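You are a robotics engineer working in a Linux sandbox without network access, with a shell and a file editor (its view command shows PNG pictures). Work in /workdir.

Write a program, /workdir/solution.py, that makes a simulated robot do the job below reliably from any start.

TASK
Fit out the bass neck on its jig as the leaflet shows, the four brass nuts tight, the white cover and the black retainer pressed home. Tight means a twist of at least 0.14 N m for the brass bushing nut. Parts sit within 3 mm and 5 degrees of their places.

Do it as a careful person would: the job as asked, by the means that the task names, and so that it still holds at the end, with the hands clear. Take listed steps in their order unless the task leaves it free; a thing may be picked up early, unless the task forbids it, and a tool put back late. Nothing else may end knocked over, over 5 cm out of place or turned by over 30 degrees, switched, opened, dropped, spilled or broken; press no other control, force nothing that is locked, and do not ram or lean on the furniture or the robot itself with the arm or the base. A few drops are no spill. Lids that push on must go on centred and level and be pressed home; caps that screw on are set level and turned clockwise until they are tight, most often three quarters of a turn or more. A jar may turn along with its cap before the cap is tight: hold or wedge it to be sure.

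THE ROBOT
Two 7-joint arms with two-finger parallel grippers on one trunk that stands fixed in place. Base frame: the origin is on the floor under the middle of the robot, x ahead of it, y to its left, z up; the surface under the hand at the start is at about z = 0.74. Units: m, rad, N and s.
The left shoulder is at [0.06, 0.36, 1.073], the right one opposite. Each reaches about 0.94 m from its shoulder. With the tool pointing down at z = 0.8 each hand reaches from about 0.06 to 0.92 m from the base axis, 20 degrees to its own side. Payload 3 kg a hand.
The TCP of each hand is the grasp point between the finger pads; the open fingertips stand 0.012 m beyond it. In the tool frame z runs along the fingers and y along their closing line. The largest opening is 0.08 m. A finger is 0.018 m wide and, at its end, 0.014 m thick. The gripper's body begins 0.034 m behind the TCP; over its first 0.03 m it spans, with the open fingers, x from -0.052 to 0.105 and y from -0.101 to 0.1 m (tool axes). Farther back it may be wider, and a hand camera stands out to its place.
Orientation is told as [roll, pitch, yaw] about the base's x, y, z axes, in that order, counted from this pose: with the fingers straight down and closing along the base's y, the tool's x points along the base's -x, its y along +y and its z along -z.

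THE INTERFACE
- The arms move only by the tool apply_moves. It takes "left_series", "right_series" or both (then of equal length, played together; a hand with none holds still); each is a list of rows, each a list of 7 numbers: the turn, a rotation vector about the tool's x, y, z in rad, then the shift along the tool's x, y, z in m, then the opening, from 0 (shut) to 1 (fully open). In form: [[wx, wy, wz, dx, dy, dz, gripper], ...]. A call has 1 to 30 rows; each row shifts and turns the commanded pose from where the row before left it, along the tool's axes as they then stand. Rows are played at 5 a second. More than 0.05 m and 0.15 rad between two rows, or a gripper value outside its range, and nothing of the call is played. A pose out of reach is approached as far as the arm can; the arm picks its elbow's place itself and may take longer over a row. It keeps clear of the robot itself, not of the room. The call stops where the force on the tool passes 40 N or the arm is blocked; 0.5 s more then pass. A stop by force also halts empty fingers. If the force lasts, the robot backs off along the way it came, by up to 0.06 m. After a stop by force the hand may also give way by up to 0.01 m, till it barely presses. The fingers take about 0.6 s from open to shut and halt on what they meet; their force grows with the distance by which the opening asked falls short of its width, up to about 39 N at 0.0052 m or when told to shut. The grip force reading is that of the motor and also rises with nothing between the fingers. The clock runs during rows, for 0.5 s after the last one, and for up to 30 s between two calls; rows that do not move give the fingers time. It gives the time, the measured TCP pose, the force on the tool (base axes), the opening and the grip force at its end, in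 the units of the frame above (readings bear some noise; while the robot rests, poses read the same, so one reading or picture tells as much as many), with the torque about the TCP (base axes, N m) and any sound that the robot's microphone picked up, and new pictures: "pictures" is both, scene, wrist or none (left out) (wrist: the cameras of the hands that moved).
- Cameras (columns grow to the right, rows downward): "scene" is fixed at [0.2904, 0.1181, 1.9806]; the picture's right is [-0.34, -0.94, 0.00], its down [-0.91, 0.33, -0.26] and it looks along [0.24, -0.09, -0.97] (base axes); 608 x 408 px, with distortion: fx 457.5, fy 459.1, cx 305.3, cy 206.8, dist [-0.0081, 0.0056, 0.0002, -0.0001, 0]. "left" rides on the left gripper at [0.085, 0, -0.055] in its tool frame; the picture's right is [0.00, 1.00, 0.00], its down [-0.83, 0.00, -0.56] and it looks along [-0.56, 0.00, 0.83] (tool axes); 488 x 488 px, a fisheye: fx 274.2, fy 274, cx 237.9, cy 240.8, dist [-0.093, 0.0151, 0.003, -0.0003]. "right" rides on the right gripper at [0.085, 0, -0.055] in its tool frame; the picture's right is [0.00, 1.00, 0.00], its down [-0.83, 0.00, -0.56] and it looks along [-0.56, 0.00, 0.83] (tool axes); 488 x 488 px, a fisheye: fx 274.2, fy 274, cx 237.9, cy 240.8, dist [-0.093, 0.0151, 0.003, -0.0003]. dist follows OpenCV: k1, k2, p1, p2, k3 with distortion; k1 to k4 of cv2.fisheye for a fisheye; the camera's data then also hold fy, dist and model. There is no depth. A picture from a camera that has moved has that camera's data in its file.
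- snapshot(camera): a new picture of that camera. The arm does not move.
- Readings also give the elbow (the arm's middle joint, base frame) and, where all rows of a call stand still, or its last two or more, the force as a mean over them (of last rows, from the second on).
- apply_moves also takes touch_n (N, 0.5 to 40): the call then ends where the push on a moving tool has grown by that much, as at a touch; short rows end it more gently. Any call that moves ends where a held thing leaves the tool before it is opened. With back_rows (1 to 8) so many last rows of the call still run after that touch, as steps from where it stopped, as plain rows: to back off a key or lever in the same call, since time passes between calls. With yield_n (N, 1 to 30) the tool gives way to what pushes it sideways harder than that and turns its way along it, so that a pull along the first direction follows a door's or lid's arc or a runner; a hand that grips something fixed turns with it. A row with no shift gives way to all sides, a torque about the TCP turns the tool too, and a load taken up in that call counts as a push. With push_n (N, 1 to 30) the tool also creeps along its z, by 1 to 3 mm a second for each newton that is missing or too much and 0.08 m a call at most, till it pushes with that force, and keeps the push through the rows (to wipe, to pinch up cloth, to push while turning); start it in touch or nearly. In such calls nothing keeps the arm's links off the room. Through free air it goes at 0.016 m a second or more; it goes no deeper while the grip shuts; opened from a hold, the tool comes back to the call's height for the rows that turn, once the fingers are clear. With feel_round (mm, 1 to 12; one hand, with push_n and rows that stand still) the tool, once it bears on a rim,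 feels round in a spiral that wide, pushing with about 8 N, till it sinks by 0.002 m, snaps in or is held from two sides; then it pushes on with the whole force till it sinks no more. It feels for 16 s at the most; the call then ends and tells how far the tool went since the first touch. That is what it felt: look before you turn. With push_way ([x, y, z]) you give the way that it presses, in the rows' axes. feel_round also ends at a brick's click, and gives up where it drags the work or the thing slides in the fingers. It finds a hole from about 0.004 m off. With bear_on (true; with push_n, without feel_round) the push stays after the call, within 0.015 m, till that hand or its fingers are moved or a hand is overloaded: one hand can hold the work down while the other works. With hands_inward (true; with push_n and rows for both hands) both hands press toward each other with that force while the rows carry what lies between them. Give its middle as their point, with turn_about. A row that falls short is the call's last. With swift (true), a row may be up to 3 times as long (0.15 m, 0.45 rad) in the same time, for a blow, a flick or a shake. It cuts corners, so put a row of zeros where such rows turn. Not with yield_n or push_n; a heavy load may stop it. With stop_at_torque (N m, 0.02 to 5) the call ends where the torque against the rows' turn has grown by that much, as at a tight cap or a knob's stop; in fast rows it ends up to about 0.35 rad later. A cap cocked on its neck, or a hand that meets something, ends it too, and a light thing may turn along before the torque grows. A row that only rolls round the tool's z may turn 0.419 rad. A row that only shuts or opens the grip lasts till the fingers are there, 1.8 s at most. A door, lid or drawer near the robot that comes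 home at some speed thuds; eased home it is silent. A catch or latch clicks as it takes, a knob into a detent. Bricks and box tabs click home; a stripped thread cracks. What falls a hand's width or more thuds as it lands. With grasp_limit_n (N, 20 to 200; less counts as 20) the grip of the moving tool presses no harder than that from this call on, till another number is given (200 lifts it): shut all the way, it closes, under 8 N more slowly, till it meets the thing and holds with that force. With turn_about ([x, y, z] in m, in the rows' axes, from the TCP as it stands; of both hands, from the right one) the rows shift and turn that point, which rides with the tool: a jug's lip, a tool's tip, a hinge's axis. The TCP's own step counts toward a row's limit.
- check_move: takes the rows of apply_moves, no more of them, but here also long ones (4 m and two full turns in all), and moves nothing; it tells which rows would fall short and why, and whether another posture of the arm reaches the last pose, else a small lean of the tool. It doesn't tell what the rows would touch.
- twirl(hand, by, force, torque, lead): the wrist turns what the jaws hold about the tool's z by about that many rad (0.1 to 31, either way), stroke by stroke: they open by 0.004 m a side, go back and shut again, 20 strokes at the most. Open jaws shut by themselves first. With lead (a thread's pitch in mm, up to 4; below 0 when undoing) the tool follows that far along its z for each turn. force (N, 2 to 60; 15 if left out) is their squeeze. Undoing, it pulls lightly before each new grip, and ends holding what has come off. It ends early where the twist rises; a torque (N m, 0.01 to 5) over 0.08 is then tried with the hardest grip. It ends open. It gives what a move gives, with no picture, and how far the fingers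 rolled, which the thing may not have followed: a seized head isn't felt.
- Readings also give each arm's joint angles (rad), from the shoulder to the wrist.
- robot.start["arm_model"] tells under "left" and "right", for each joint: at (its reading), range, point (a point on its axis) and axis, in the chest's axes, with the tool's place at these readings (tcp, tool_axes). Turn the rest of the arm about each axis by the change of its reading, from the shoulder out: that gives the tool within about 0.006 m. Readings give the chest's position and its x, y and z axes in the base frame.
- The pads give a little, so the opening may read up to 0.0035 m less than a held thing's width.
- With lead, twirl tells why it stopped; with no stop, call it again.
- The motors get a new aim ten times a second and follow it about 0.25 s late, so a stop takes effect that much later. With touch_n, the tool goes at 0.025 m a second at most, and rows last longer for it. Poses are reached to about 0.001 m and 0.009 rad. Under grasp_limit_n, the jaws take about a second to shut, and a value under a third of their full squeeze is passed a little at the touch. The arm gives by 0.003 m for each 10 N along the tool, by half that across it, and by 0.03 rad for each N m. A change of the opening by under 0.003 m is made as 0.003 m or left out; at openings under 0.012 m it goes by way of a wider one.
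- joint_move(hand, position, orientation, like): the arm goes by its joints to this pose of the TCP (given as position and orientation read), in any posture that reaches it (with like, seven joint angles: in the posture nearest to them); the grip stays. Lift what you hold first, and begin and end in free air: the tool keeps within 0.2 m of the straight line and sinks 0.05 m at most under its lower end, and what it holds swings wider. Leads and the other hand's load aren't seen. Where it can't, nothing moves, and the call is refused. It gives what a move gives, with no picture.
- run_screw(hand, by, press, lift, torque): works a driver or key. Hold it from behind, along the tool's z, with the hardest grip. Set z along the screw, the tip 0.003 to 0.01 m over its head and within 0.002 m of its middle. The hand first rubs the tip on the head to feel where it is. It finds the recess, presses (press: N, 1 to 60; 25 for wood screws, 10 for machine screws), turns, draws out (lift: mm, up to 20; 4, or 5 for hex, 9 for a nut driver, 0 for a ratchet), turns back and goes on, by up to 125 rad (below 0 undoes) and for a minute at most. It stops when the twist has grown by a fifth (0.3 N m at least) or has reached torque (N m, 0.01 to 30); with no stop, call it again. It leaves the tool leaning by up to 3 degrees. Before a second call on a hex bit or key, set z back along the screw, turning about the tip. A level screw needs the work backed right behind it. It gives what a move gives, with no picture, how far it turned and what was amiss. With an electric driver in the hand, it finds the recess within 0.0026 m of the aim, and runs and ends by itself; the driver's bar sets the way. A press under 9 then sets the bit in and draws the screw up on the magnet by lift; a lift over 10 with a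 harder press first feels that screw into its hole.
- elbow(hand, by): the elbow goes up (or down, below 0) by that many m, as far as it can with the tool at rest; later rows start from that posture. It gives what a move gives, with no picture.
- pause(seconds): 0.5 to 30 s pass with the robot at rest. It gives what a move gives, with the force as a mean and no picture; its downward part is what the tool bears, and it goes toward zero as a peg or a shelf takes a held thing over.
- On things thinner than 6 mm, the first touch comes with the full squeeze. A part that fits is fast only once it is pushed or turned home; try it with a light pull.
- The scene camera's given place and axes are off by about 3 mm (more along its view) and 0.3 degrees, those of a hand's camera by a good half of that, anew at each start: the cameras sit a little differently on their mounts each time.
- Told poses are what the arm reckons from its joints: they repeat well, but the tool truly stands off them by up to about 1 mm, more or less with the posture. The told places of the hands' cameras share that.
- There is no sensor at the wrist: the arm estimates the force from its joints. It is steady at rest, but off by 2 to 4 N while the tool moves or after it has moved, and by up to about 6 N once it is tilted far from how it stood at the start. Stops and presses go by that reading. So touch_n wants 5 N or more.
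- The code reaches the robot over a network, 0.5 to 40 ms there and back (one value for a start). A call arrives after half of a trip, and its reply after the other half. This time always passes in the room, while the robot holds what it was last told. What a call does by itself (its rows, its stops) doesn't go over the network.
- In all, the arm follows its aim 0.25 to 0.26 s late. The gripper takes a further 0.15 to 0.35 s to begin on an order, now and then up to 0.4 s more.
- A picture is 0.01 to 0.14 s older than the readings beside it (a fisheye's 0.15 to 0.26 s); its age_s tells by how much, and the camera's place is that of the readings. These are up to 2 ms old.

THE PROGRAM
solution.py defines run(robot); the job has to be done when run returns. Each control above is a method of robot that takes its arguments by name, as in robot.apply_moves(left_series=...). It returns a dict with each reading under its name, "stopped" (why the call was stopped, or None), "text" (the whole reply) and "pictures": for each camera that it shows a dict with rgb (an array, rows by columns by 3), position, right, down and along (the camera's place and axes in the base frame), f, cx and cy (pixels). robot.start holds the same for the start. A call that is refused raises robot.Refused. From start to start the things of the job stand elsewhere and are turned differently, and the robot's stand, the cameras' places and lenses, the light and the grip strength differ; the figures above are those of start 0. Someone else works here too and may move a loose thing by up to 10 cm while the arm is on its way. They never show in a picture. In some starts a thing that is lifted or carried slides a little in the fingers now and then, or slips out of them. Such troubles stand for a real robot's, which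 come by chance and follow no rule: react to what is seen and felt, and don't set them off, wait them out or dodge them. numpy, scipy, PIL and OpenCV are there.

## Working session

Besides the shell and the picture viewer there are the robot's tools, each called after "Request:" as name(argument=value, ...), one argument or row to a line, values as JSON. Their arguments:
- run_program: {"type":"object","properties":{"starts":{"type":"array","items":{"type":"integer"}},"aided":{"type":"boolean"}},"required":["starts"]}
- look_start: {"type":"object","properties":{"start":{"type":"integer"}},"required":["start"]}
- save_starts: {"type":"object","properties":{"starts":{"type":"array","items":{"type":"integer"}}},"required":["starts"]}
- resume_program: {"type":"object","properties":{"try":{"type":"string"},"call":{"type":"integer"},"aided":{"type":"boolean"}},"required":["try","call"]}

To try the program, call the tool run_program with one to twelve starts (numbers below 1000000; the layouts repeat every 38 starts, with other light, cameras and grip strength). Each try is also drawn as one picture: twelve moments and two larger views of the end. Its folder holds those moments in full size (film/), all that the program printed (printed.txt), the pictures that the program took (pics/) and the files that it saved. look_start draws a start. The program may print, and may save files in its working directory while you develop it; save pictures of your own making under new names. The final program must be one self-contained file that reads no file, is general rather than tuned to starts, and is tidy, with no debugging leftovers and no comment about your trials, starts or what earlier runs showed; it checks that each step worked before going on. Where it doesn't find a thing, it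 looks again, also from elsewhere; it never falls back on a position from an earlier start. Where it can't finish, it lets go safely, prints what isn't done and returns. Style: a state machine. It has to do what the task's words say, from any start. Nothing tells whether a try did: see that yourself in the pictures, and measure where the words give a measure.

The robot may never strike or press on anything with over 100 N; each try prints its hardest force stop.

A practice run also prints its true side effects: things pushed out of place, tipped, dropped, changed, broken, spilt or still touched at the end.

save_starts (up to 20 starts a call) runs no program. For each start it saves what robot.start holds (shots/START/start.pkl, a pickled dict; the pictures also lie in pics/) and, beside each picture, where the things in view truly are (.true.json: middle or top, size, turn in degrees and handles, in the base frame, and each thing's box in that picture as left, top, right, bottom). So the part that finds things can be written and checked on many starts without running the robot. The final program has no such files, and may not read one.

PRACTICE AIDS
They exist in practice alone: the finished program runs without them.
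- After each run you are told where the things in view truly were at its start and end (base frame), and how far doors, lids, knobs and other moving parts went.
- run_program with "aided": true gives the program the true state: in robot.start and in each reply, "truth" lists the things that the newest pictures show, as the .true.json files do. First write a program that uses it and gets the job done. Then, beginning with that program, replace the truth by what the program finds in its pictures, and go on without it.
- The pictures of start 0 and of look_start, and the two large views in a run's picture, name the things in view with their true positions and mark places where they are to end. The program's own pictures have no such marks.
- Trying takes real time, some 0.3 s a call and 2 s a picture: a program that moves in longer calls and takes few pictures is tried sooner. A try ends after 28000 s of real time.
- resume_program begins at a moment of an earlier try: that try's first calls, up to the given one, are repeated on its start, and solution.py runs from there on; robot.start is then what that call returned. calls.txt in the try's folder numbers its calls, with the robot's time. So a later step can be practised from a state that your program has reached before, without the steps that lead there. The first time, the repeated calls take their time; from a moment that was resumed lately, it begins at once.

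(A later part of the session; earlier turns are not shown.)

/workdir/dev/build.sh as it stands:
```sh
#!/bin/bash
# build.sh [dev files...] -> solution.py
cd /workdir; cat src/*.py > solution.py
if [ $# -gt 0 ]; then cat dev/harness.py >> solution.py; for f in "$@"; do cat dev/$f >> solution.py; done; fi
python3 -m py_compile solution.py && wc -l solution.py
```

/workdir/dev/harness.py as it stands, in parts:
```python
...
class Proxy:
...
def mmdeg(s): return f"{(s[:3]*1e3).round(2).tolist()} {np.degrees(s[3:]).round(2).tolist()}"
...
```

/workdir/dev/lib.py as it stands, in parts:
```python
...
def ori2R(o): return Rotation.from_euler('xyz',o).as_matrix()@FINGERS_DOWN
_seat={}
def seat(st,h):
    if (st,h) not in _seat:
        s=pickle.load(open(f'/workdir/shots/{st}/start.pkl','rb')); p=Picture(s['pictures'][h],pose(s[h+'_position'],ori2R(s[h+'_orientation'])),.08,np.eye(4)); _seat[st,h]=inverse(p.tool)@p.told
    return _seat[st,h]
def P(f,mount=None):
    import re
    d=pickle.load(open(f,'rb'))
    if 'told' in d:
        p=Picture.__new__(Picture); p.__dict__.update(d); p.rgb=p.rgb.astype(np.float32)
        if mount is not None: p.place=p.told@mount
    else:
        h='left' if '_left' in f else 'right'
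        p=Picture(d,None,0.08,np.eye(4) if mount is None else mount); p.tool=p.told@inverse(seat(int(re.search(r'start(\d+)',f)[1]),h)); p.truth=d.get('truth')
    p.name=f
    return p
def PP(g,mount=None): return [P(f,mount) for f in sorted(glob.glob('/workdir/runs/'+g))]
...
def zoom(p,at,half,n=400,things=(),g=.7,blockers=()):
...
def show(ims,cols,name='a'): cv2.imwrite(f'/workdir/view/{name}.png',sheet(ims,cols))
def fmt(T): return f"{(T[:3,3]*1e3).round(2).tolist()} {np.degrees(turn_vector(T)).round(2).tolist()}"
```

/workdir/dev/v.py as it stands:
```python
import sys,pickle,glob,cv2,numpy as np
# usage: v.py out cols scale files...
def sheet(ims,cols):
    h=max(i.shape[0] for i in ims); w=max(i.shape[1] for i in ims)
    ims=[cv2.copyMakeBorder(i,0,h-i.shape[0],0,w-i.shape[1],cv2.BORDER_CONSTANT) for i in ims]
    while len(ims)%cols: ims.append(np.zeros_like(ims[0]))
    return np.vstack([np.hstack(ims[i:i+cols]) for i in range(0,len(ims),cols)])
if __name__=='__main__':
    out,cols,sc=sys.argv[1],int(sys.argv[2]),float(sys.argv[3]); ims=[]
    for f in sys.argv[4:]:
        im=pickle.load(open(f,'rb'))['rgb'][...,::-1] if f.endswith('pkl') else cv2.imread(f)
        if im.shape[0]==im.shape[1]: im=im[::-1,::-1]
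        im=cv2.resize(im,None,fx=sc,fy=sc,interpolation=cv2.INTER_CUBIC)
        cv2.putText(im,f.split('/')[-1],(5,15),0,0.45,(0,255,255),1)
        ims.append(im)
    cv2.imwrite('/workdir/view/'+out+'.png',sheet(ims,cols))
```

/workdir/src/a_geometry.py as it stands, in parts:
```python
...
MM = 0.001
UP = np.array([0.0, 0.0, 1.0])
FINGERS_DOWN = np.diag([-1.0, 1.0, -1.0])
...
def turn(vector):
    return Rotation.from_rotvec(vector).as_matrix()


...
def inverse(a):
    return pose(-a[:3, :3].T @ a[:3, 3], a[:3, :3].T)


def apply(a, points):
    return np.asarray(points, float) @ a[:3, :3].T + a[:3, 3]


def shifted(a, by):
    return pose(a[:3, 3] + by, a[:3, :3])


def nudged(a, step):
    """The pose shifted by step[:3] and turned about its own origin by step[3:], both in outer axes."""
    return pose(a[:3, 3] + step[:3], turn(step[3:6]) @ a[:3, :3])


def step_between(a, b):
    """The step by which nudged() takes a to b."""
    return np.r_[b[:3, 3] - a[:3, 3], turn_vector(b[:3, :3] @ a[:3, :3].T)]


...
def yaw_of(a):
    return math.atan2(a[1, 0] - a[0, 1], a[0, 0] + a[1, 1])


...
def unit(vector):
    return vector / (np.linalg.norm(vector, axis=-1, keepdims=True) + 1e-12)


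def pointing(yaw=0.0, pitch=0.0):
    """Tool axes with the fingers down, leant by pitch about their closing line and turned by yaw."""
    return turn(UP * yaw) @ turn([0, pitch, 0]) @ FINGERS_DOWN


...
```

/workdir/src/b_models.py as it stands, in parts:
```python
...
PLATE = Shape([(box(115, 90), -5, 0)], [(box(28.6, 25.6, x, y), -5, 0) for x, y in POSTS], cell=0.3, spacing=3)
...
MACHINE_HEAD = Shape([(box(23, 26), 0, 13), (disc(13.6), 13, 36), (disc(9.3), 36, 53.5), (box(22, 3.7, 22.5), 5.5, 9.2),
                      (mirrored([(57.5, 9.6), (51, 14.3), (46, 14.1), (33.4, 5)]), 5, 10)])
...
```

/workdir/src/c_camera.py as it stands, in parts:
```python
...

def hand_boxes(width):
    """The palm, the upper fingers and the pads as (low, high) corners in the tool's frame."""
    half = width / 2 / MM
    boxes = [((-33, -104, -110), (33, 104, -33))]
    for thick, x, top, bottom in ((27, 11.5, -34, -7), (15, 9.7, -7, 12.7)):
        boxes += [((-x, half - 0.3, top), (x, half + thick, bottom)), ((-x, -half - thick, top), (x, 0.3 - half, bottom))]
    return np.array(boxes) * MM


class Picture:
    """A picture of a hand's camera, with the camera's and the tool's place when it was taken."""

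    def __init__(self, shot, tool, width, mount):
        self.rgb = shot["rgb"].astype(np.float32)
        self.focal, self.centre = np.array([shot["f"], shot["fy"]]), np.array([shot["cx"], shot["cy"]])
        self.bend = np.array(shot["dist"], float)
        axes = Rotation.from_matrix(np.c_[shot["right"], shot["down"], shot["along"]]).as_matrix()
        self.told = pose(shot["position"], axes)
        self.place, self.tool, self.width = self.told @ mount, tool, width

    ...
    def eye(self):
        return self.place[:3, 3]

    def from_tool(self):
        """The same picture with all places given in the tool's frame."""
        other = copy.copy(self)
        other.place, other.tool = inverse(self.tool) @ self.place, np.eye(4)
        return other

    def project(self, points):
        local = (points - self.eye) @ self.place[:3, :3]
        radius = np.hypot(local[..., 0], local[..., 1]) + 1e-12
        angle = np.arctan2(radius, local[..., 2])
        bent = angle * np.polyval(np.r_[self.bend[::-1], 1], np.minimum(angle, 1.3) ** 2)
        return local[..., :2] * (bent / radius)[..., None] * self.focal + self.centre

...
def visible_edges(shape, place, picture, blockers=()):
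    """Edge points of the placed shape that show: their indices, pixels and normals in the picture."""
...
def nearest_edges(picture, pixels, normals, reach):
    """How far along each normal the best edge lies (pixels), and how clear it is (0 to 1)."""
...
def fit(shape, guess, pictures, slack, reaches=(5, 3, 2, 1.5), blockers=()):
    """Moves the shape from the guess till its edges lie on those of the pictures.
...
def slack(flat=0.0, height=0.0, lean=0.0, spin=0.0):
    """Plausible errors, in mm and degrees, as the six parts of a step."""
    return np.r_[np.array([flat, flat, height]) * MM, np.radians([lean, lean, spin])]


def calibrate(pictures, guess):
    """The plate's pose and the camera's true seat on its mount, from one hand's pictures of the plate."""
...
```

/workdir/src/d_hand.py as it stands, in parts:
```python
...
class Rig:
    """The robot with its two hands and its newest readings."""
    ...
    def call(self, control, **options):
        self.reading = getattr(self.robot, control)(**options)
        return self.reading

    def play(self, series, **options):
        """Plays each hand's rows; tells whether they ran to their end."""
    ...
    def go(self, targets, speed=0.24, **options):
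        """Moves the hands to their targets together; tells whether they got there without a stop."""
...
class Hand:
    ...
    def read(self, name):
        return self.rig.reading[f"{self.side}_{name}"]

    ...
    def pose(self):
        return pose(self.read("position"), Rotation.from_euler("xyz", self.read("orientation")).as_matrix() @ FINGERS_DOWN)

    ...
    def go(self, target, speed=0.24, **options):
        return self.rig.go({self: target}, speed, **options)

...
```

View /workdir/view/a.png

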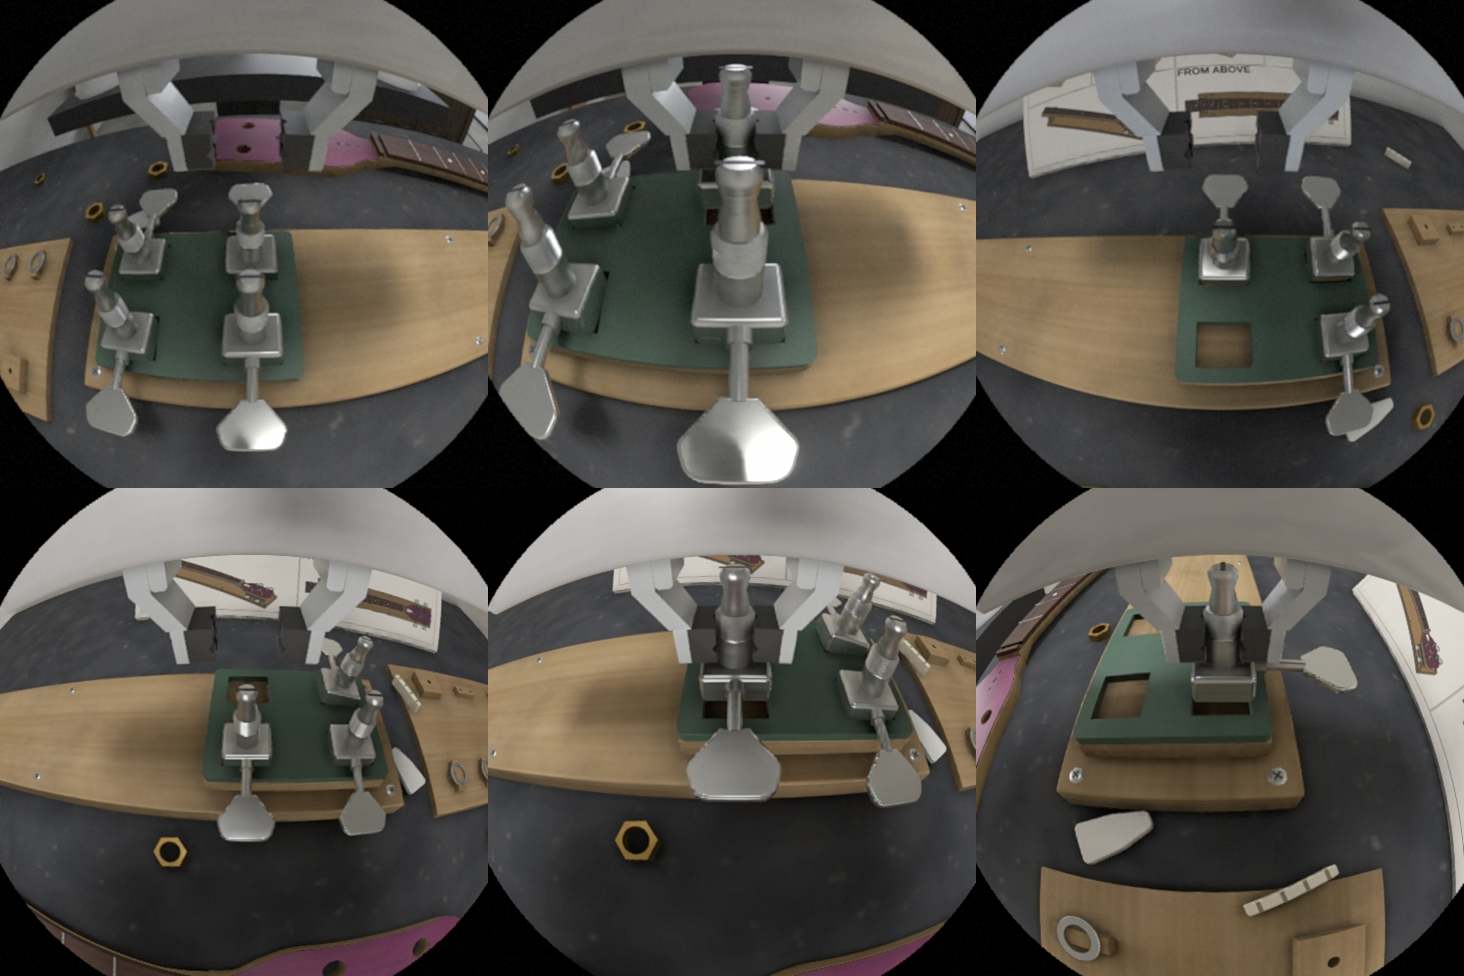

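```bash
cd /workdir/dev; python3 - <<'E'
from lib import *
V=PP('008_start7/p*.pkl'); W=PP('008_start5/p*.pkl')
for X in (V,W):
  for t in X[-1].truth:
    if 'mach' in t['name']: print(t)
G=pose([.61406,-.02659,.774],yaw=np.radians(-89.96))
ims=[]
for (px,py),dz in (((32.5,24),8),((-32.5,24),8),((32.5,-24),1)):
    goal=G@pose([px*MM,py*MM,-.005+dz*MM],yaw=math.copysign(math.pi/2,py))
    f=fit(MACHINE_HEAD,goal,[V[-1],V[-2],V[-5]],slack(3,3,5,3)); print(fmt(inverse(G)@f.place),f[1:3])
    ims+=[zoom(v,apply(f.place,[0,0,.008]),.028,360,[(PLATE,G)]) for v in (V[-1],V[-2],V[-3],V[-5])]
show(ims,4)
E
```

```text
{'name': 'machine head', 'centre': [0.657, -0.06, 0.805], 'size': [0.029, 0.07, 0.054], 'yaw': -90.0, 'tilt': 14, 'foot_top_z': [0.77, 0.84]}
{'name': 'machine head', 'centre': [0.569, -0.06, 0.797], 'size': [0.029, 0.07, 0.054], 'yaw': 90.0, 'tilt': 0, 'foot_top_z': [0.77, 0.824]}
{'name': 'machine head', 'centre': [0.657, 0.005, 0.805], 'size': [0.029, 0.07, 0.054], 'yaw': -91.0, 'tilt': 14, 'foot_top_z': [0.77, 0.839]}
{'name': 'machine head', 'centre': [0.568, 0.005, 0.797], 'size': [0.029, 0.07, 0.054], 'yaw': 90.0, 'tilt': 0, 'foot_top_z': [0.77, 0.824]}
{'name': 'machine head', 'centre': [0.611, 0.036, 0.799], 'size': [0.029, 0.07, 0.054], 'yaw': -90.0, 'tilt': 12, 'foot_top_z': [0.77, 0.829]}
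{'name': 'machine head', 'centre': [0.518, 0.04, 0.797], 'size': [0.029, 0.07, 0.054], 'yaw': 89.0, 'tilt': 0, 'foot_top_z': [0.77, 0.824]}
{'name': 'machine head', 'centre': [0.417, -0.322, 0.767], 'size': [0.029, 0.07, 0.054], 'yaw': -32.0, 'tilt': 0, 'foot_top_z': [0.74, 0.794]}
{'name': 'machine head', 'centre': [0.518, 0.105, 0.797], 'size': [0.029, 0.07, 0.054], 'yaw': 90.0, 'tilt': 0, 'foot_top_z': [0.77, 0.824]}
[33.1, 24.68, 3.48] [-0.65, -1.11, 89.36] (0.29435338677305234, 1015)
[-32.05, 24.01, 2.64] [0.3, -1.05, 89.81] (0.33869293370732273, 835)
[33.34, -23.74, -4.76] [0.11, -0.65, -90.17] (0.4519444879104756, 1050)
```

View /workdir/view/a.png

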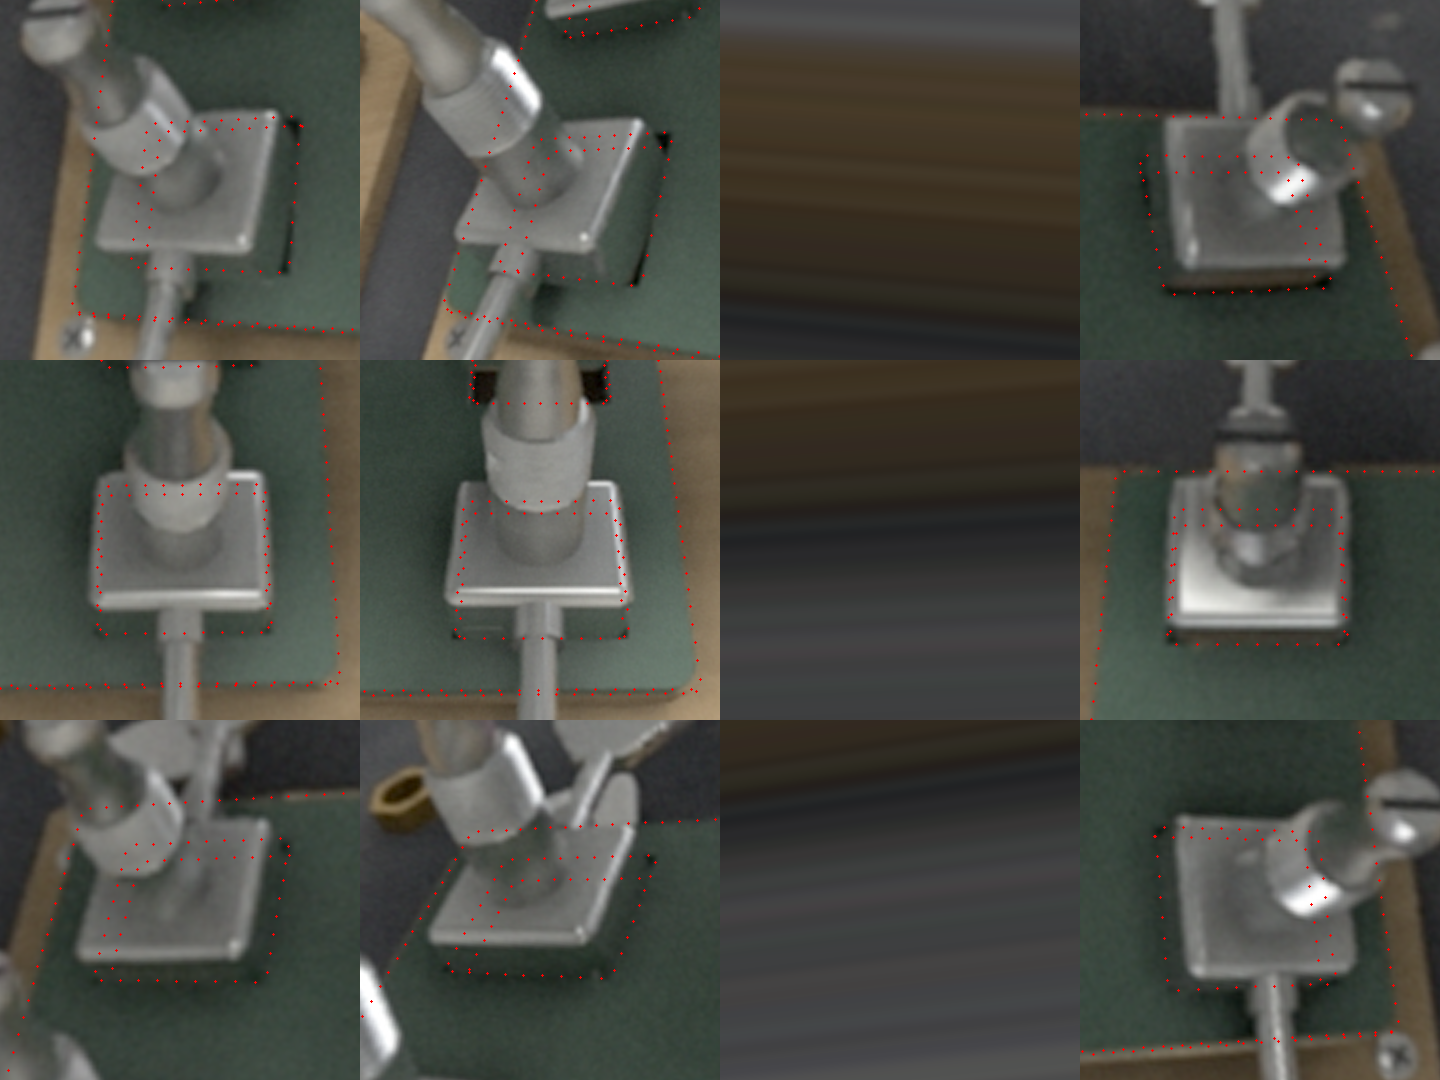

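```bash
cd /workdir/dev; python3 - <<'E'
from lib import *
np.set_printoptions(precision=2,suppress=True,linewidth=200)
for run,G in (('008_start7',pose([.61406,-.02659,.774],yaw=np.radians(-89.96))),('008_start5',pose([.56612,.07245,.774],yaw=np.radians(-89.91)))):
    V=PP(run+'/p*.pkl'); mount=inverse(V[-1].told)@V[-1].place
    seats=[inverse(v.tool)@v.told for v in V]; S0=seats[0].copy(); S0[:3,3]=np.mean([s[:3,3] for s in seats],0)
    for v,s in zip(V,seats):
        v.place=v.told@mount
        f=fit(PLATE,G,[v],slack(2,2,0.1,1),(3,2,1.5,1.5))
        if f.support<.5 or f.count<100: continue
        alt=v.tool@S0@mount@inverse(v.place)@f.place
        print(v.name[-15:],'yaw',round(np.degrees(yaw_of(v.tool[:3,:3]@FINGERS_DOWN))),'cam',step_between(G,f.place)[:3]*1e3,'tool',step_between(G,alt)[:3]*1e3,'seat(world)',v.tool[:3,:3]@(s-S0)[:3,3]*1e3,np.degrees(step_between(S0,s)[3:]))
E
```

```text
p0003_right.pkl yaw 0 cam [ 0.19  0.64 -1.9 ] tool [ 0.44  1.07 -1.92] seat(world) [-0.25 -0.43  0.03] [0. 0. 0.]
p0006_right.pkl yaw 0 cam [-0.4  -0.09  0.02] tool [-0.13  0.29  0.18] seat(world) [-0.24 -0.53 -0.13] [-0.06  0.01 -0.  ]
p0009_right.pkl yaw 90 cam [ 0.15 -0.11  0.21] tool [ 0.25 -0.54 -0.06] seat(world) [-0.49  0.2   0.18] [ 0.15 -0.09  0.05]
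p0012_right.pkl yaw 149 cam [-0.21  0.02 -0.01] tool [ 0.51 -0.18 -0.3 ] seat(world) [-0.85 -0.24  0.21] [ 0.17 -0.05  0.03]
p0015_right.pkl yaw -69 cam [0.06 0.1  0.01] tool [0.54 0.72 0.1 ] seat(world) [-0.33 -0.82  0.01] [ 0.09  0.1  -0.09]
p0018_right.pkl yaw 0 cam [0.32 0.09 0.11] tool [ 0.37  0.45 -0.19] seat(world) [-0.04 -0.22  0.31] [ 0.08  0.01 -0.01]
p0023_right.pkl yaw 111 cam [ 0.69 -0.63  0.32] tool [ 1.08 -0.77 -0.86] seat(world) [-0.54 -0.16  0.21] [ 0.17 -0.08 -0.02]
p0033_right.pkl yaw 111 cam [ 0.83 -0.59  0.24] tool [ 1.16 -0.88 -0.48] seat(world) [-0.33 -0.07 -0.05] [ 0.16 -0.03 -0.06]
p0037_right.pkl yaw 0 cam [ 0.04  0.05 -0.11] tool [ 0.43  0.52 -0.06] seat(world) [-0.45 -0.36 -0.06] [ 0.08 -0.05 -0.02]
p0048_right.pkl yaw 0 cam [ 0.2   0.01 -0.03] tool [ 0.33  0.54 -0.05] seat(world) [-0.17 -0.52  0.01] [ 0.03 -0.03 -0.07]
p0053_right.pkl yaw 84 cam [ 0.23 -0.88  0.4 ] tool [ 0.3  -0.58 -0.15] seat(world) [-0.45 -0.27 -0.16] [ 0.14 -0.05  0.03]
p0063_right.pkl yaw 84 cam [ 0.48 -0.28  0.1 ] tool [ 0.86 -0.71 -0.58] seat(world) [-0.58  0.12 -0.15] [ 0.12 -0.09 -0.03]
p0067_right.pkl yaw 0 cam [ 0.07 -0.16  0.09] tool [0.38 0.4  0.26] seat(world) [-0.36 -0.54 -0.23] [ 0.05 -0.04 -0.03]
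p0078_right.pkl yaw -1 cam [ 0.17 -0.16 -0.02] tool [ 0.49  0.29 -0.14] seat(world) [-0.31 -0.47  0.12] [ 0.02 -0.01 -0.04]
p0083_right.pkl yaw 116 cam [ 0.66 -0.1   0.56] tool [ 1.2  -0.18 -1.2 ] seat(world) [-0.6  -0.31  0.17] [ 0.17 -0.1  -0.02]
p0093_right.pkl yaw 116 cam [ 0.98 -0.75  0.48] tool [ 1.79 -0.88 -0.44] seat(world) [-0.5  -0.36 -0.16] [ 0.1  -0.1  -0.06]
p0108_right.pkl yaw 0 cam [-0.06  0.13 -0.1 ] tool [ 0.27  0.49 -0.06] seat(world) [-0.34 -0.15 -0.09] [ 0.09 -0.01  0.  ]
p0003_right.pkl yaw 0 cam [-1.04  0.07 -0.49] tool [-1.44 -0.19 -0.91] seat(world) [0.4  0.26 0.42] [0. 0. 0.]
p0006_right.pkl yaw 0 cam [-0.08 -0.26 -0.02] tool [-0.86 -0.27  0.06] seat(world) [ 0.75  0.09 -0.09] [ 0.05 -0.01 -0.02]
p0009_right.pkl yaw 90 cam [-0.12  0.01 -0.31] tool [-0.35  0.61 -0.27] seat(world) [ 0.26 -0.29  0.09] [ 0.02  0.13 -0.04]
p0012_right.pkl yaw 149 cam [ 0.05  0.03 -0.24] tool [-1.28  0.93 -0.07] seat(world) [ 1.17 -0.66 -0.  ] [-0.01  0.1  -0.06]
p0015_right.pkl yaw -69 cam [0.   0.01 0.11] tool [-1.25 -0.31  0.04] seat(world) [1.05 0.26 0.06] [-0.09 -0.01 -0.02]
p0018_right.pkl yaw 0 cam [0.13 0.32 0.17] tool [-0.04 -0.34  0.31] seat(world) [ 0.18  0.63 -0.12] [ 0.01  0.01 -0.04]
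p0037_right.pkl yaw 89 cam [ 0.01 -0.13  0.1 ] tool [-0.59  0.47  0.34] seat(world) [ 0.58 -0.48 -0.08] [0.01 0.08 0.  ]
p0048_right.pkl yaw 89 cam [ 0.03  0.09 -0.32] tool [-0.4   0.94  0.17] seat(world) [ 0.37 -0.57 -0.24] [ 0.04  0.11 -0.02]
p0067_right.pkl yaw 0 cam [-0.16 -0.01 -0.35] tool [-0.51 -0.33 -0.52] seat(world) [0.32 0.08 0.05] [-0.   -0.06 -0.12]
p0078_right.pkl yaw 1 cam [-0.13 -0.17 -0.2 ] tool [-0.34 -0.36 -0.3 ] seat(world) [0.31 0.06 0.15] [ 0.    0.03 -0.08]
p0097_right.pkl yaw -1 cam [ 0.02 -0.1  -0.41] tool [-0.44 -0.3  -0.39] seat(world) [0.5  0.09 0.05] [-0.02  0.05 -0.07]
p0108_right.pkl yaw -1 cam [ 0.02 -0.09 -0.42] tool [-0.54 -0.42 -0.12] seat(world) [ 0.59  0.32 -0.29] [ 0.01  0.02 -0.03]
p0113_right.pkl yaw 97 cam [-0.46  0.06 -0.11] tool [-0.92  0.69  0.22] seat(world) [ 0.32 -0.47 -0.1 ] [0.04 0.08 0.01]
p0122_right.pkl yaw 97 cam [-0.21  0.16 -0.38] tool [-0.65  0.74  0.4 ] seat(world) [ 0.52 -0.33 -0.14] [ 0.    0.14 -0.03]
p0137_right.pkl yaw 1 cam [ 0.21 -0.   -0.43] tool [-0.38 -0.44 -0.57] seat(world) [0.42 0.43 0.02] [ 0.03 -0.06 -0.03]
```

```bash
cd /workdir && cat > dev/x2.py <<'E'
def run(robot):
    robot=Proxy(robot); rig=Rig(robot); R,L=rig.right,rig.left
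    rng=np.random.default_rng(1)
    T=pose([.6,-.15,.9],pointing(0.5,0))
    rig.go({L:pose([.45,.5,1.10],pointing(0,.15)),R:T})
    def err(tag):
        a=mmdeg(step_between(R.aim,R.pose)); rig.call('pause',seconds=.5); print(tag,a,'later',mmdeg(step_between(R.aim,R.pose)))
    def path(ps):
        rows=[]
        for p in ps: rows+=R.rows(R.aim,p,1); R.aim=p
        rig.play({R:rows})
    err('big')
    for d in (3,6,12):
        for ax in range(3):
            for sg in (1,-1):
                path([shifted(R.aim,np.eye(3)[ax]*d*MM*sg)]); err(f'step {d*sg} ax{ax}')
    for i in range(8):
        path([shifted(R.aim,[.0003,0,0])]); err('creep x')
    for i in range(5):
        T=nudged(R.aim,np.r_[rng.normal(0,.01,3),rng.normal(0,.03,3)]); R.go(T); err('rand')
        v=np.r_[1,1,1,8,8,8]*MM
        path([nudged(T,v*a) for a in (2.5,-2,1.6,-1.3,1,-.8,.6,-.4,.2,0)]); err('  degauss')
E
dev/build.sh x0.py x2.py
```

```text
563 solution.py
```

Request:
run_program(
  starts=[5],
)

```text
start 5: the program ran to its end; ended at 78 s after 74 calls; force stops 0; side effects: none; picture: runs/009_start5/film.png
truly, at the start (base frame, m): machine head middle [0.322, -0.201, 0.767], turned -168.0 degrees; machine head middle [0.339, -0.314, 0.767], turned -174.0 degrees; machine head middle [0.418, -0.264, 0.767], turned -33.0 degrees; machine head middle [0.376, -0.17, 0.767], turned -173.0 degrees; bass neck middle [0.385, 0.314, 0.753], turned -93.0 degrees; headstock washer middle [0.525, -0.077, 0.757], turned -90.0 degrees; headstock washer middle [0.525, -0.129, 0.757], turned -90.0 degrees; headstock washer middle [0.525, -0.181, 0.757], turned -90.0 degrees; headstock washer middle [0.525, -0.233, 0.757], turned -90.0 degrees; bone string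 nut middle [0.616, -0.047, 0.754], turned -71.0 degrees; brass bushing nut middle [0.48, 0.152, 0.744], turned -113.0 degrees; brass bushing nut middle [0.458, -0.127, 0.744], turned 162.0 degrees; brass bushing nut middle [0.505, -0.383, 0.744], turned 30.0 degrees; brass bushing nut middle [0.657, -0.302, 0.744], turned -6.0 degrees; truss rod cover middle [0.538, -0.02, 0.745], turned 26.0 degrees; round string retainer middle [0.446, -0.197, 0.75], turned -77.0 degrees
truly, at the end (base frame, m): machine head middle [0.322, -0.201, 0.767], turned -168.0 degrees; machine head middle [0.339, -0.314, 0.767], turned -174.0 degrees; machine head middle [0.418, -0.264, 0.767], turned -33.0 degrees; machine head middle [0.376, -0.17, 0.767], turned -173.0 degrees; bass neck middle [0.385, 0.314, 0.753], turned -93.0 degrees; headstock washer middle [0.525, -0.077, 0.757], turned -90.0 degrees; headstock washer middle [0.525, -0.129, 0.757], turned -90.0 degrees; headstock washer middle [0.525, -0.181, 0.757], turned -90.0 degrees; headstock washer middle [0.525, -0.233, 0.757], turned -90.0 degrees; bone string nut middle [0.616, -0.047, 0.754], turned -71.0 degrees; brass bushing nut middle [0.48, 0.152, 0.744], turned -113.0 degrees; brass bushing nut middle [0.458, -0.127, 0.744], turned 162.0 degrees; brass bushing nut middle [0.505, -0.383, 0.744], turned 30.0 degrees; brass bushing nut middle [0.657, -0.302, 0.744], turned -6.0 degrees; truss rod cover middle [0.538, -0.02, 0.745], turned 26.0 degrees; round string retainer middle [0.446, -0.197, 0.75], turned -77.0 degrees
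0.0, 0.2] [-0.13, 0.12, -0.06]
step -6 ax1 [0.4, 0.4, 0.3] [-0.13, 0.12, -0.06] later [0.3, 0.3, 0.1] [-0.13, 0.12, -0.06]
step 6 ax2 [0.0, 0.6, 0.5] [-0.13, 0.12, -0.06] later [0.1, 0.6, 0.5] [-0.13, 0.12, -0.06]
step -6 ax2 [0.5, 0.7, 0.4] [-0.13, 0.12, -0.06] later [0.5, 0.6, 0.6] [-0.13, 0.12, -0.06]
step 12 ax0 [0.2, -0.3, 0.9] [-0.19, 0.22, -0.06] later [0.2, -0.1, 0.9] [-0.13, 0.12, -0.06]
step -12 ax0 [0.2, 0.2, 0.8] [-0.08, 0.02, -0.06] later [0.1, 0.1, 0.6] [-0.13, 0.12, -0.06]
step 12 ax1 [0.6, -0.4, 0.5] [-0.13, 0.12, -0.06] later [0.6, -0.3, 0.6] [-0.13, 0.12, -0.06]
step -12 ax1 [0.5, 0.3, 0.9] [-0.08, 0.02, 0.06] later [0.5, -0.1, 0.7] [-0.13, 0.12, -0.06]
step 12 ax2 [0.1, -0.1, 0.3] [-0.13, 0.12, -0.06] later [0.0, 0.1, 0.4] [-0.13, 0.12, -0.06]
step -12 ax2 [0.2, 0.1, 0.7] [-0.13, 0.12, -0.06] later [0.1, 0.1, 0.8] [-0.13, 0.12, -0.06]
creep x [-0.2, 0.1, 0.7] [-0.13, 0.12, -0.06] later [-0.2, 0.1, 0.7] [-0.13, 0.12, -0.06]
creep x [0.7, 0.1, 0.6] [-0.13, 0.12, -0.06] later [0.7, 0.2, 0.8] [-0.13, 0.12, -0.06]
creep x [0.4, 0.2, 0.7] [-0.13, 0.12, -0.06] later [0.4, 0.2, 0.7] [-0.13, 0.12, -0.06]
creep x [0.1, 0.2, 0.7] [-0.13, 0.12, -0.06] later [0.1, 0.2, 0.7] [-0.13, 0.12, -0.06]
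creep x [0.4, 0.1, 0.5] [-0.13, 0.12, -0.06] later [0.5, 0.1, 0.7] [-0.13, 0.12, -0.06]
creep x [0.2, 0.1, 0.6] [-0.13, 0.12, -0.06] later [0.2, 0.1, 0.6] [-0.13, 0.12, -0.06]
creep x [-0.1, 0.1, 0.6] [-0.13, 0.12, -0.06] later [-0.1, 0.1, 0.6] [-0.13, 0.12, -0.06]
creep x [0.7, 0.2, 0.8] [-0.13, 0.12, -0.06] later [0.8, 0.2, 0.8] [-0.13, 0.12, -0.06]
rand [0.14, 0.28, 0.2] [-0.08, -0.09, 0.12] later [0.14, 0.48, 0.4] [0.02, -0.04, 0.12]
  degauss [0.24, 0.48, -0.2] [0.18, -0.08, 0.11] later [0.24, 0.48, -0.2] [0.18, -0.08, 0.11]
rand [0.61, 0.77, -0.35] [0.11, -0.07, 0.19] later [0.21, 0.57, -0.05] [0.11, -0.07, 0.19]
  degauss [0.21, 0.77, 0.55] [0.04, -0.18, -0.04] later [0.21, 0.77, 0.55] [0.04, -0.18, -0.04]
rand [0.38, 0.3, -0.03] [0.03, -0.19, 0.03] later [0.48, 0.5, 0.17] [-0.03, -0.09, 0.03]
  degauss [0.78, 0.6, -0.23] [-0.12, 0.06, -0.2] later [0.68, 0.6, -0.23] [-0.12, 0.06, -0.2]
rand [0.2, 0.77, 0.49] [0.23, -0.04, -0.09] later [0.2, 0.67, 0.09] [0.23, -0.04, -0.09]
  degauss [0.3, 0.67, -0.11] [-0.08, -0.09, -0.12] later [0.3, 0.67, -0.11] [-0.08, -0.09, -0.12]
rand [0.31, 0.36, 0.14] [0.23, -0.11, -0.03] later [0.31, 0.86, 0.04] [0.09, 0.0, -0.02]
  degauss [0.31, 0.86, 0.04] [-0.21, -0.05, -0.17] later [0.31, 0.86, 0.04] [-0.21, -0.05, -0.17]
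```

```bash
cd /workdir && head -12 runs/009_start5/printed.txt; cat > dev/x2.py <<'E'
def run(robot):
    robot=Proxy(robot); rig=Rig(robot); R,L=rig.right,rig.left
    T=pose([.6,-.15,.9],pointing(0.5,0))
    rig.go({L:pose([.45,.5,1.10],pointing(0,.15)),R:T})
    def path(ps):
        rows=[]
        for p in ps: rows+=R.rows(R.aim,p,1); R.aim=p
        rig.play({R:rows})
    for ax,d in ((0,.15),(0,-.15),(1,.15),(2,.15),(5,1.5)):
        T=R.aim; out=[]
        for i in range(24):
            path([nudged(R.aim,np.eye(6)[ax]*d*MM)]); out.append(step_between(T,R.pose)[ax]*1e3)
        print(ax,d,np.round(out,1).tolist(),mmdeg(step_between(R.aim,R.pose)))
E
dev/build.sh x0.py x2.py
```

```text
big [0.7, -0.4, 0.1] [-0.13, 0.12, -0.06] later [0.7, -0.5, 0.1] [-0.13, 0.12, -0.06]
step 3 ax0 [0.3, -0.1, 0.4] [-0.13, 0.12, -0.06] later [0.3, -0.2, 0.4] [-0.13, 0.12, -0.06]
step -3 ax0 [0.5, 0.7, 0.6] [-0.13, 0.12, -0.06] later [0.4, 0.6, 0.3] [-0.13, 0.12, -0.06]
step 3 ax1 [0.1, 0.1, 0.4] [-0.13, 0.12, -0.06] later [0.1, 0.1, 0.4] [-0.13, 0.12, -0.06]
step -3 ax1 [0.5, -0.1, 0.4] [-0.13, 0.12, -0.06] later [0.4, -0.1, 0.3] [-0.13, 0.12, -0.06]
step 3 ax2 [0.5, -0.1, 1.1] [-0.13, 0.12, -0.06] later [0.5, -0.1, 0.8] [-0.13, 0.12, -0.06]
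step -3 ax2 [0.2, 0.1, 0.8] [-0.13, 0.12, -0.06] later [0.2, 0.0, 0.9] [-0.13, 0.12, -0.06]
step 6 ax0 [0.4, 0.4, 0.7] [-0.13, 0.12, -0.06] later [0.3, 0.3, 0.5] [-0.13, 0.12, -0.06]
step -6 ax0 [0.4, 0.1, 0.5] [-0.08, 0.02, -0.06] later [0.4, 0.0, 0.3] [-0.13, 0.12, -0.06]
step 6 ax1 [0.0, -0.1, 0.1] [-0.13, 0.12, -0.06] later [0.1, 0.0, 0.2] [-0.13, 0.12, -0.06]
step -6 ax1 [0.4, 0.4, 0.3] [-0.13, 0.12, -0.06] later [0.3, 0.3, 0.1] [-0.13, 0.12, -0.06]
step 6 ax2 [0.0, 0.6, 0.5] [-0.13, 0.12, -0.06] later [0.1, 0.6, 0.5] [-0.13, 0.12, -0.06]
554 solution.py
```

Request:
run_program(
  starts=[5],
  aided=true,
)

```text
start 5: the program ran to its end; ended at 94 s after 121 calls; force stops 0; side effects: none; picture: runs/010_start5/film.png
truly, at the start (base frame, m): machine head middle [0.322, -0.201, 0.767], turned -168.0 degrees; machine head middle [0.339, -0.314, 0.767], turned -174.0 degrees; machine head middle [0.418, -0.264, 0.767], turned -33.0 degrees; machine head middle [0.376, -0.17, 0.767], turned -173.0 degrees; bass neck middle [0.385, 0.314, 0.753], turned -93.0 degrees; headstock washer middle [0.525, -0.077, 0.757], turned -90.0 degrees; headstock washer middle [0.525, -0.129, 0.757], turned -90.0 degrees; headstock washer middle [0.525, -0.181, 0.757], turned -90.0 degrees; headstock washer middle [0.525, -0.233, 0.757], turned -90.0 degrees; bone string nut middle [0.616, -0.047, 0.754], turned -71.0 degrees; brass bushing nut middle [0.48, 0.152, 0.744], turned -113.0 degrees; brass bushing nut middle [0.458, -0.127, 0.744], turned 162.0 degrees; brass bushing nut middle [0.505, -0.383, 0.744], turned 30.0 degrees; brass bushing nut middle [0.657, -0.302, 0.744], turned -6.0 degrees; truss rod cover middle [0.538, -0.02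, 0.745], turned 26.0 degrees; round string retainer middle [0.446, -0.197, 0.75], turned -77.0 degrees
truly, at the end (base frame, m): machine head middle [0.322, -0.201, 0.767], turned -168.0 degrees; machine head middle [0.339, -0.314, 0.767], turned -174.0 degrees; machine head middle [0.418, -0.264, 0.767], turned -33.0 degrees; machine head middle [0.376, -0.17, 0.767], turned -173.0 degrees; bass neck middle [0.385, 0.314, 0.753], turned -93.0 degrees; headstock washer middle [0.525, -0.077, 0.757], turned -90.0 degrees; headstock washer middle [0.525, -0.129, 0.757], turned -90.0 degrees; headstock washer middle [0.525, -0.181, 0.757], turned -90.0 degrees; headstock washer middle [0.525, -0.233, 0.757], turned -90.0 degrees; bone string nut middle [0.616, -0.047, 0.754], turned -71.0 degrees; brass bushing nut middle [0.48, 0.152, 0.744], turned -113.0 degrees; brass bushing nut middle [0.458, -0.127, 0.744], turned 162.0 degrees; brass bushing nut middle [0.505, -0.383, 0.744], turned 30.0 degrees; brass bushing nut middle [0.657, -0.302, 0.744], turned -6.0 degrees; truss rod cover middle [0.538, -0.02, 0.745], turned 26.0 degrees; round string retainer middle [0.446, -0.197, 0.75], turned -77.0 degrees
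0 0.15 [0.4, 0.4, 0.4, 0.4, 0.4, 0.4, 0.4, 1.8, 1.8, 1.8, 1.8, 1.8, 1.8, 1.8, 2.3, 2.2, 2.2, 2.2, 2.2, 3.4, 3.3, 3.4, 3.3, 3.3] [-0.3, -0.2, 0.3] [-0.13, 0.12, -0.06]
0 -0.15 [-0.2, -0.3, -0.2, -0.2, -0.3, -0.2, -1.3, -1.3, -1.3, -1.3, -1.3, -1.3, -1.3, -1.3, -2.5, -2.5, -2.5, -2.5, -2.5, -2.5, -2.5, -3.3, -3.3, -3.3] [0.3, -0.4, 0.2] [-0.13, 0.12, -0.06]
1 0.15 [0.8, 0.7, 0.7, 0.7, 0.7, 0.7, 0.7, 0.7, 1.2, 1.2, 1.1, 2.4, 2.4, 2.4, 2.4, 2.4, 2.4, 2.4, 2.4, 3.4, 3.4, 3.4, 3.4, 3.1] [1.3, -0.5, 0.1] [-0.13, 0.12, -0.06]
2 0.15 [0.4, 0.4, 0.4, 0.4, 0.4, 0.4, 0.4, 1.7, 1.6, 1.6, 1.6, 1.6, 1.6, 1.6, 1.6, 1.6, 1.6, 2.7, 2.6, 2.6, 2.7, 2.6, 2.7, 2.7] [1.2, -0.2, -0.9] [-0.13, 0.12, -0.06]
5 1.5 [-1.0, -1.0, -1.0, 8.0, 8.0, 8.0, 8.0, 8.0, 17.0, 17.0, 17.0, 17.0, 17.0, 17.0, 25.0, 25.0, 25.0, 25.0, 25.0, 25.0, 34.0, 34.0, 34.0, 34.0] [1.2, -0.1, -1.0] [-0.19, 0.09, -0.11]
```

```bash
cd /workdir && python3 - <<'E'
s=open('src/c_camera.py').read()
s=s.replace('''def hand_boxes(width):''','''CAMERA_SEAT = pose([0.085, 0, -0.055], np.c_[[0, 1, 0], unit(np.array([-0.125, 0, -0.085])), unit(np.array([-0.085, 0, 0.125]))])


def hand_boxes(width):''')
s=s.replace("def __init__(self, shot, tool, width, mount):","def __init__(self, shot, width, mount):").replace("self.place, self.tool, self.width = self.told @ mount, tool, width","self.place, self.tool, self.width = self.told @ mount, self.told @ inverse(CAMERA_SEAT), width")
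open('src/c_camera.py','w').write(s)
s=open('dev/lib.py').read()
a=s.index('_seat={}'); b=s.index('def P(f')
s=s[:a]+s[b:]
s=s.replace("        if mount is not None: p.place=p.told@mount\n","        p.tool=p.told@inverse(CAMERA_SEAT)\n        if mount is not None: p.place=p.told@mount\n")
a=s.index("        h='left'"); b=s.index("    p.name=f")
s=s[:a]+"        p=Picture(d,0.08,np.eye(4) if mount is None else mount); p.truth=d.get('truth')\n"+s[b:]
open('dev/lib.py','w').write(s)
E
cd dev; python3 - <<'E'
from lib import *
import lib
np.set_printoptions(precision=2,suppress=True,linewidth=200)
for run,G in (('008_start7',pose([.61406,-.02659,.774],yaw=np.radians(-89.96))),('008_start5',pose([.56612,.07245,.774],yaw=np.radians(-89.91)))):
  V=PP(run+'/p*.pkl'); 
  for zp in (.774,.775):
    G[2,3]=zp
    for v in V: v.place=v.told
    G,mount=calibrate(V[1:6],G); print(run,fmt(G),fmt(mount))
    for v in V: v.place=v.told@mount
    for k in range(4):
        out=[]
        for v in V[7+4*k:9+4*k]:
            if v.width<.01: continue
            best=max((fit(MACHINE_HEAD,pose([0,0,.029],FINGERS_DOWN@turn(UP*j*np.pi/2)),[v.from_tool()],slack(2,2,.1,3)) for j in range(4)),key=lambda f:f.support)
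            out.append(f'{best.place[:3,3]*1e3} {np.degrees(yaw_of(FINGERS_DOWN@best.place[:3,:3])):.1f} {best.support:.2f}')
        print('   ',out)
E
grep -n "g=0.000" /workdir/runs/008_start7/log.txt | grep "1 rows sum \[0.0, 0.0, 0.0, 0.0, 0.0, 0.0\]" | cut -c90-200
```

```text
008_start7 [614.06, -26.59, 774.0] [0.0, 0.0, -89.96] [-0.38, -0.85, 5.68] [-0.09, 0.01, -0.05]
    ['[ 1.53  0.52 27.84] 0.7 0.58', '[ 2.99  0.22 26.55] 0.3 0.65']
    ['[-2.17  0.08 30.54] 1.9 0.52', '[ 1.23 -0.07 27.56] 1.1 0.58']
    ['[-0.36  0.5  28.75] -2.2 0.49', '[-0.5  -0.01 28.68] 1.7 0.51']
    ['[-1.22  0.15 29.54] 0.3 0.36', '[-0.6  0.5 29. ] 1.6 0.38']
008_start7 [614.07, -26.6, 775.0] [0.0, 0.0, -89.97] [-0.37, -0.4, 4.8] [-0.1, 0.01, -0.04]
    ['[-0.31  0.39 29.21] 2.3 0.51', '[ 0.66 -0.08 28.07] 1.2 0.51']
    ['[-1.99  0.08 29.58] 2.1 0.52', '[-0.49 -0.18 28.64] 2.6 0.54']
    ['[ 1.08  0.57 28.55] -0.5 0.44', '[-0.06  0.04 29.16] 0.6 0.43']
    ['[ 0.    0.37 29.38] 0.2 0.40', '[ 0.74  0.17 28.74] -179.8 0.36']
008_start5 [566.12, 72.45, 774.0] [0.0, 0.0, -89.91] [-0.76, -0.24, 0.26] [-0.11, -0.01, -0.05]
    ['[-0.06  0.18 28.95] -0.1 0.51', '[-0.53 -0.24 28.75] -88.4 0.52']
    ['[ 0.46  0.   28.77] -2.1 0.50', '[-0.93 -0.11 29.79] 179.6 0.51']
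    []
    ['[-1.09 -0.34 29.09] 179.3 0.51', '[-0.6  -0.15 29.44] 1.7 0.54']
008_start5 [566.14, 72.43, 775.0] [0.0, 0.0, -89.91] [-0.75, 0.21, -0.59] [-0.11, -0.01, -0.05]
    ['[-1.55  0.44 30.72] -0.9 0.51', '[-0.5  -0.28 27.89] -88.4 0.52']
    ['[ 0.72 -0.12 27.87] -3.4 0.50', '[-0.85 -0.18 28.89] 179.5 0.51']
    []
    ['[-1.01  0.02 28.67] 2.6 0.50', '[-0.57 -0.14 28.62] 1.6 0.54']
000'} -> stop=None position=[0.4629, -0.2429, 0.7695] orientation=[0.002, 0.003, 1.942] force=[-0.6, 1.5, -0.1]
000'} -> stop=None position=[0.3937, -0.1646, 0.7694] orientation=[-0.004, 0.003, 1.468] force=[0.1, 1.0, -1.3]
000'} -> stop=None position=[0.4008, -0.3812, 0.7684] orientation=[-0.004, 0.002, 2.024] force=[-0.2, 0.9, -0.7
=0.000'} -> stop=None position=[0.4587, -0.3554, 0.7689] orientation=[0.002, -0.005, -0.489] force=[0.9, -0.1, 
```

```bash
cd /workdir/dev; cat >> lib.py <<'E'
def fitpar(make,par,Ts,views,free,dof=slack(3,3,0,3),reaches=(3,2,1.5,1.5),blockers=()):
    """shape parameters + one pose per group of views"""
    par=dict(par); Ts=list(Ts); use=np.nonzero(dof>0)[0]
    for reach in reaches:
        S=make(par); D=[]
        for k in free:
            p2=dict(par); p2[k]+=1e-4; D.append((make(p2).points-S.points)/1e-4)
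        A=[];b=[];w=[]
        for gi,(T,vs) in enumerate(zip(Ts,views)):
            for v in vs:
                idx,px,n=visible_edges(S,T,v,blockers)
                if not len(idx): continue
                off,cl=nearest_edges(v,px,n,reach); pts=apply(T,S.points[idx])
                pull=np.stack([((v.project(pts+1e-5*a)-px)*n).sum(1)/1e-5 for a in np.eye(3)],1)
                J=np.zeros((len(idx),len(free)+len(use)*len(Ts)))
                for j,d in enumerate(D): J[:,j]=((d[idx]@T[:3,:3].T)*pull).sum(1)
                J[:,len(free)+gi*len(use):][:,:len(use)]=np.c_[pull,np.cross(pts-T[:3,3],pull)][:,use]*dof[use]
                A.append(J);b.append(off);w.append(cl)
        A,b,w=map(np.concatenate,(A,b,w)); x=np.zeros(A.shape[1])
        for wd in (reach,.5*reach,.3*reach,.3*reach,.3*reach):
            W=w/(1+((b-A@x)/wd)**2); x=np.linalg.solve(A.T@(W[:,None]*A)+np.eye(len(x))*2,A.T@(W*b))
        for j,k in enumerate(free): par[k]+=x[j]
        for gi in range(len(Ts)):
            st=np.zeros(6); st[use]=x[len(free)+gi*len(use):][:len(use)]*dof[use]; Ts[gi]=nudged(Ts[gi],st)
    print({k:round(float(v),2) for k,v in par.items()},'support',np.mean(w*np.exp(-((b-A@x)/.9)**2)).round(3))
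    return par,Ts
def cal(g,G,n=None):
    V=PP(g,np.eye(4)); G,m=calibrate(V if n is None else V[n],G); return G,m
E
python3 - <<'E'
from lib import *
G,m=cal('005*/*green.pkl',pose([0.7158,-0.0775,0.774],yaw=-np.pi/2))
V=PP('005*/*_mh.pkl',m)
yaw=np.radians(-40); c=np.array([0.542,-0.471,.74])-0.023*np.array([np.cos(yaw),np.sin(yaw),0])
f=fit(MACHINE_HEAD,pose(c,yaw=yaw),V,slack(3,2,0,3)); print(fmt(f.place),f.support)
ims=[zoom(v,apply(f.place,[0.012,0,.025]),.04,500,[(MACHINE_HEAD,f.place)]) for v in V[:3]]
W=PP('008_start5/p*.pkl')
ims+=[zoom(v,apply(v.tool,[0,0,.004]),.036,500) for v in (W[8],W[12],W[19])]
show(ims,3)
E
```

```text
[524.77, -456.66, 740.17] [0.0, -0.0, -39.21] 0.5466106271705987
```

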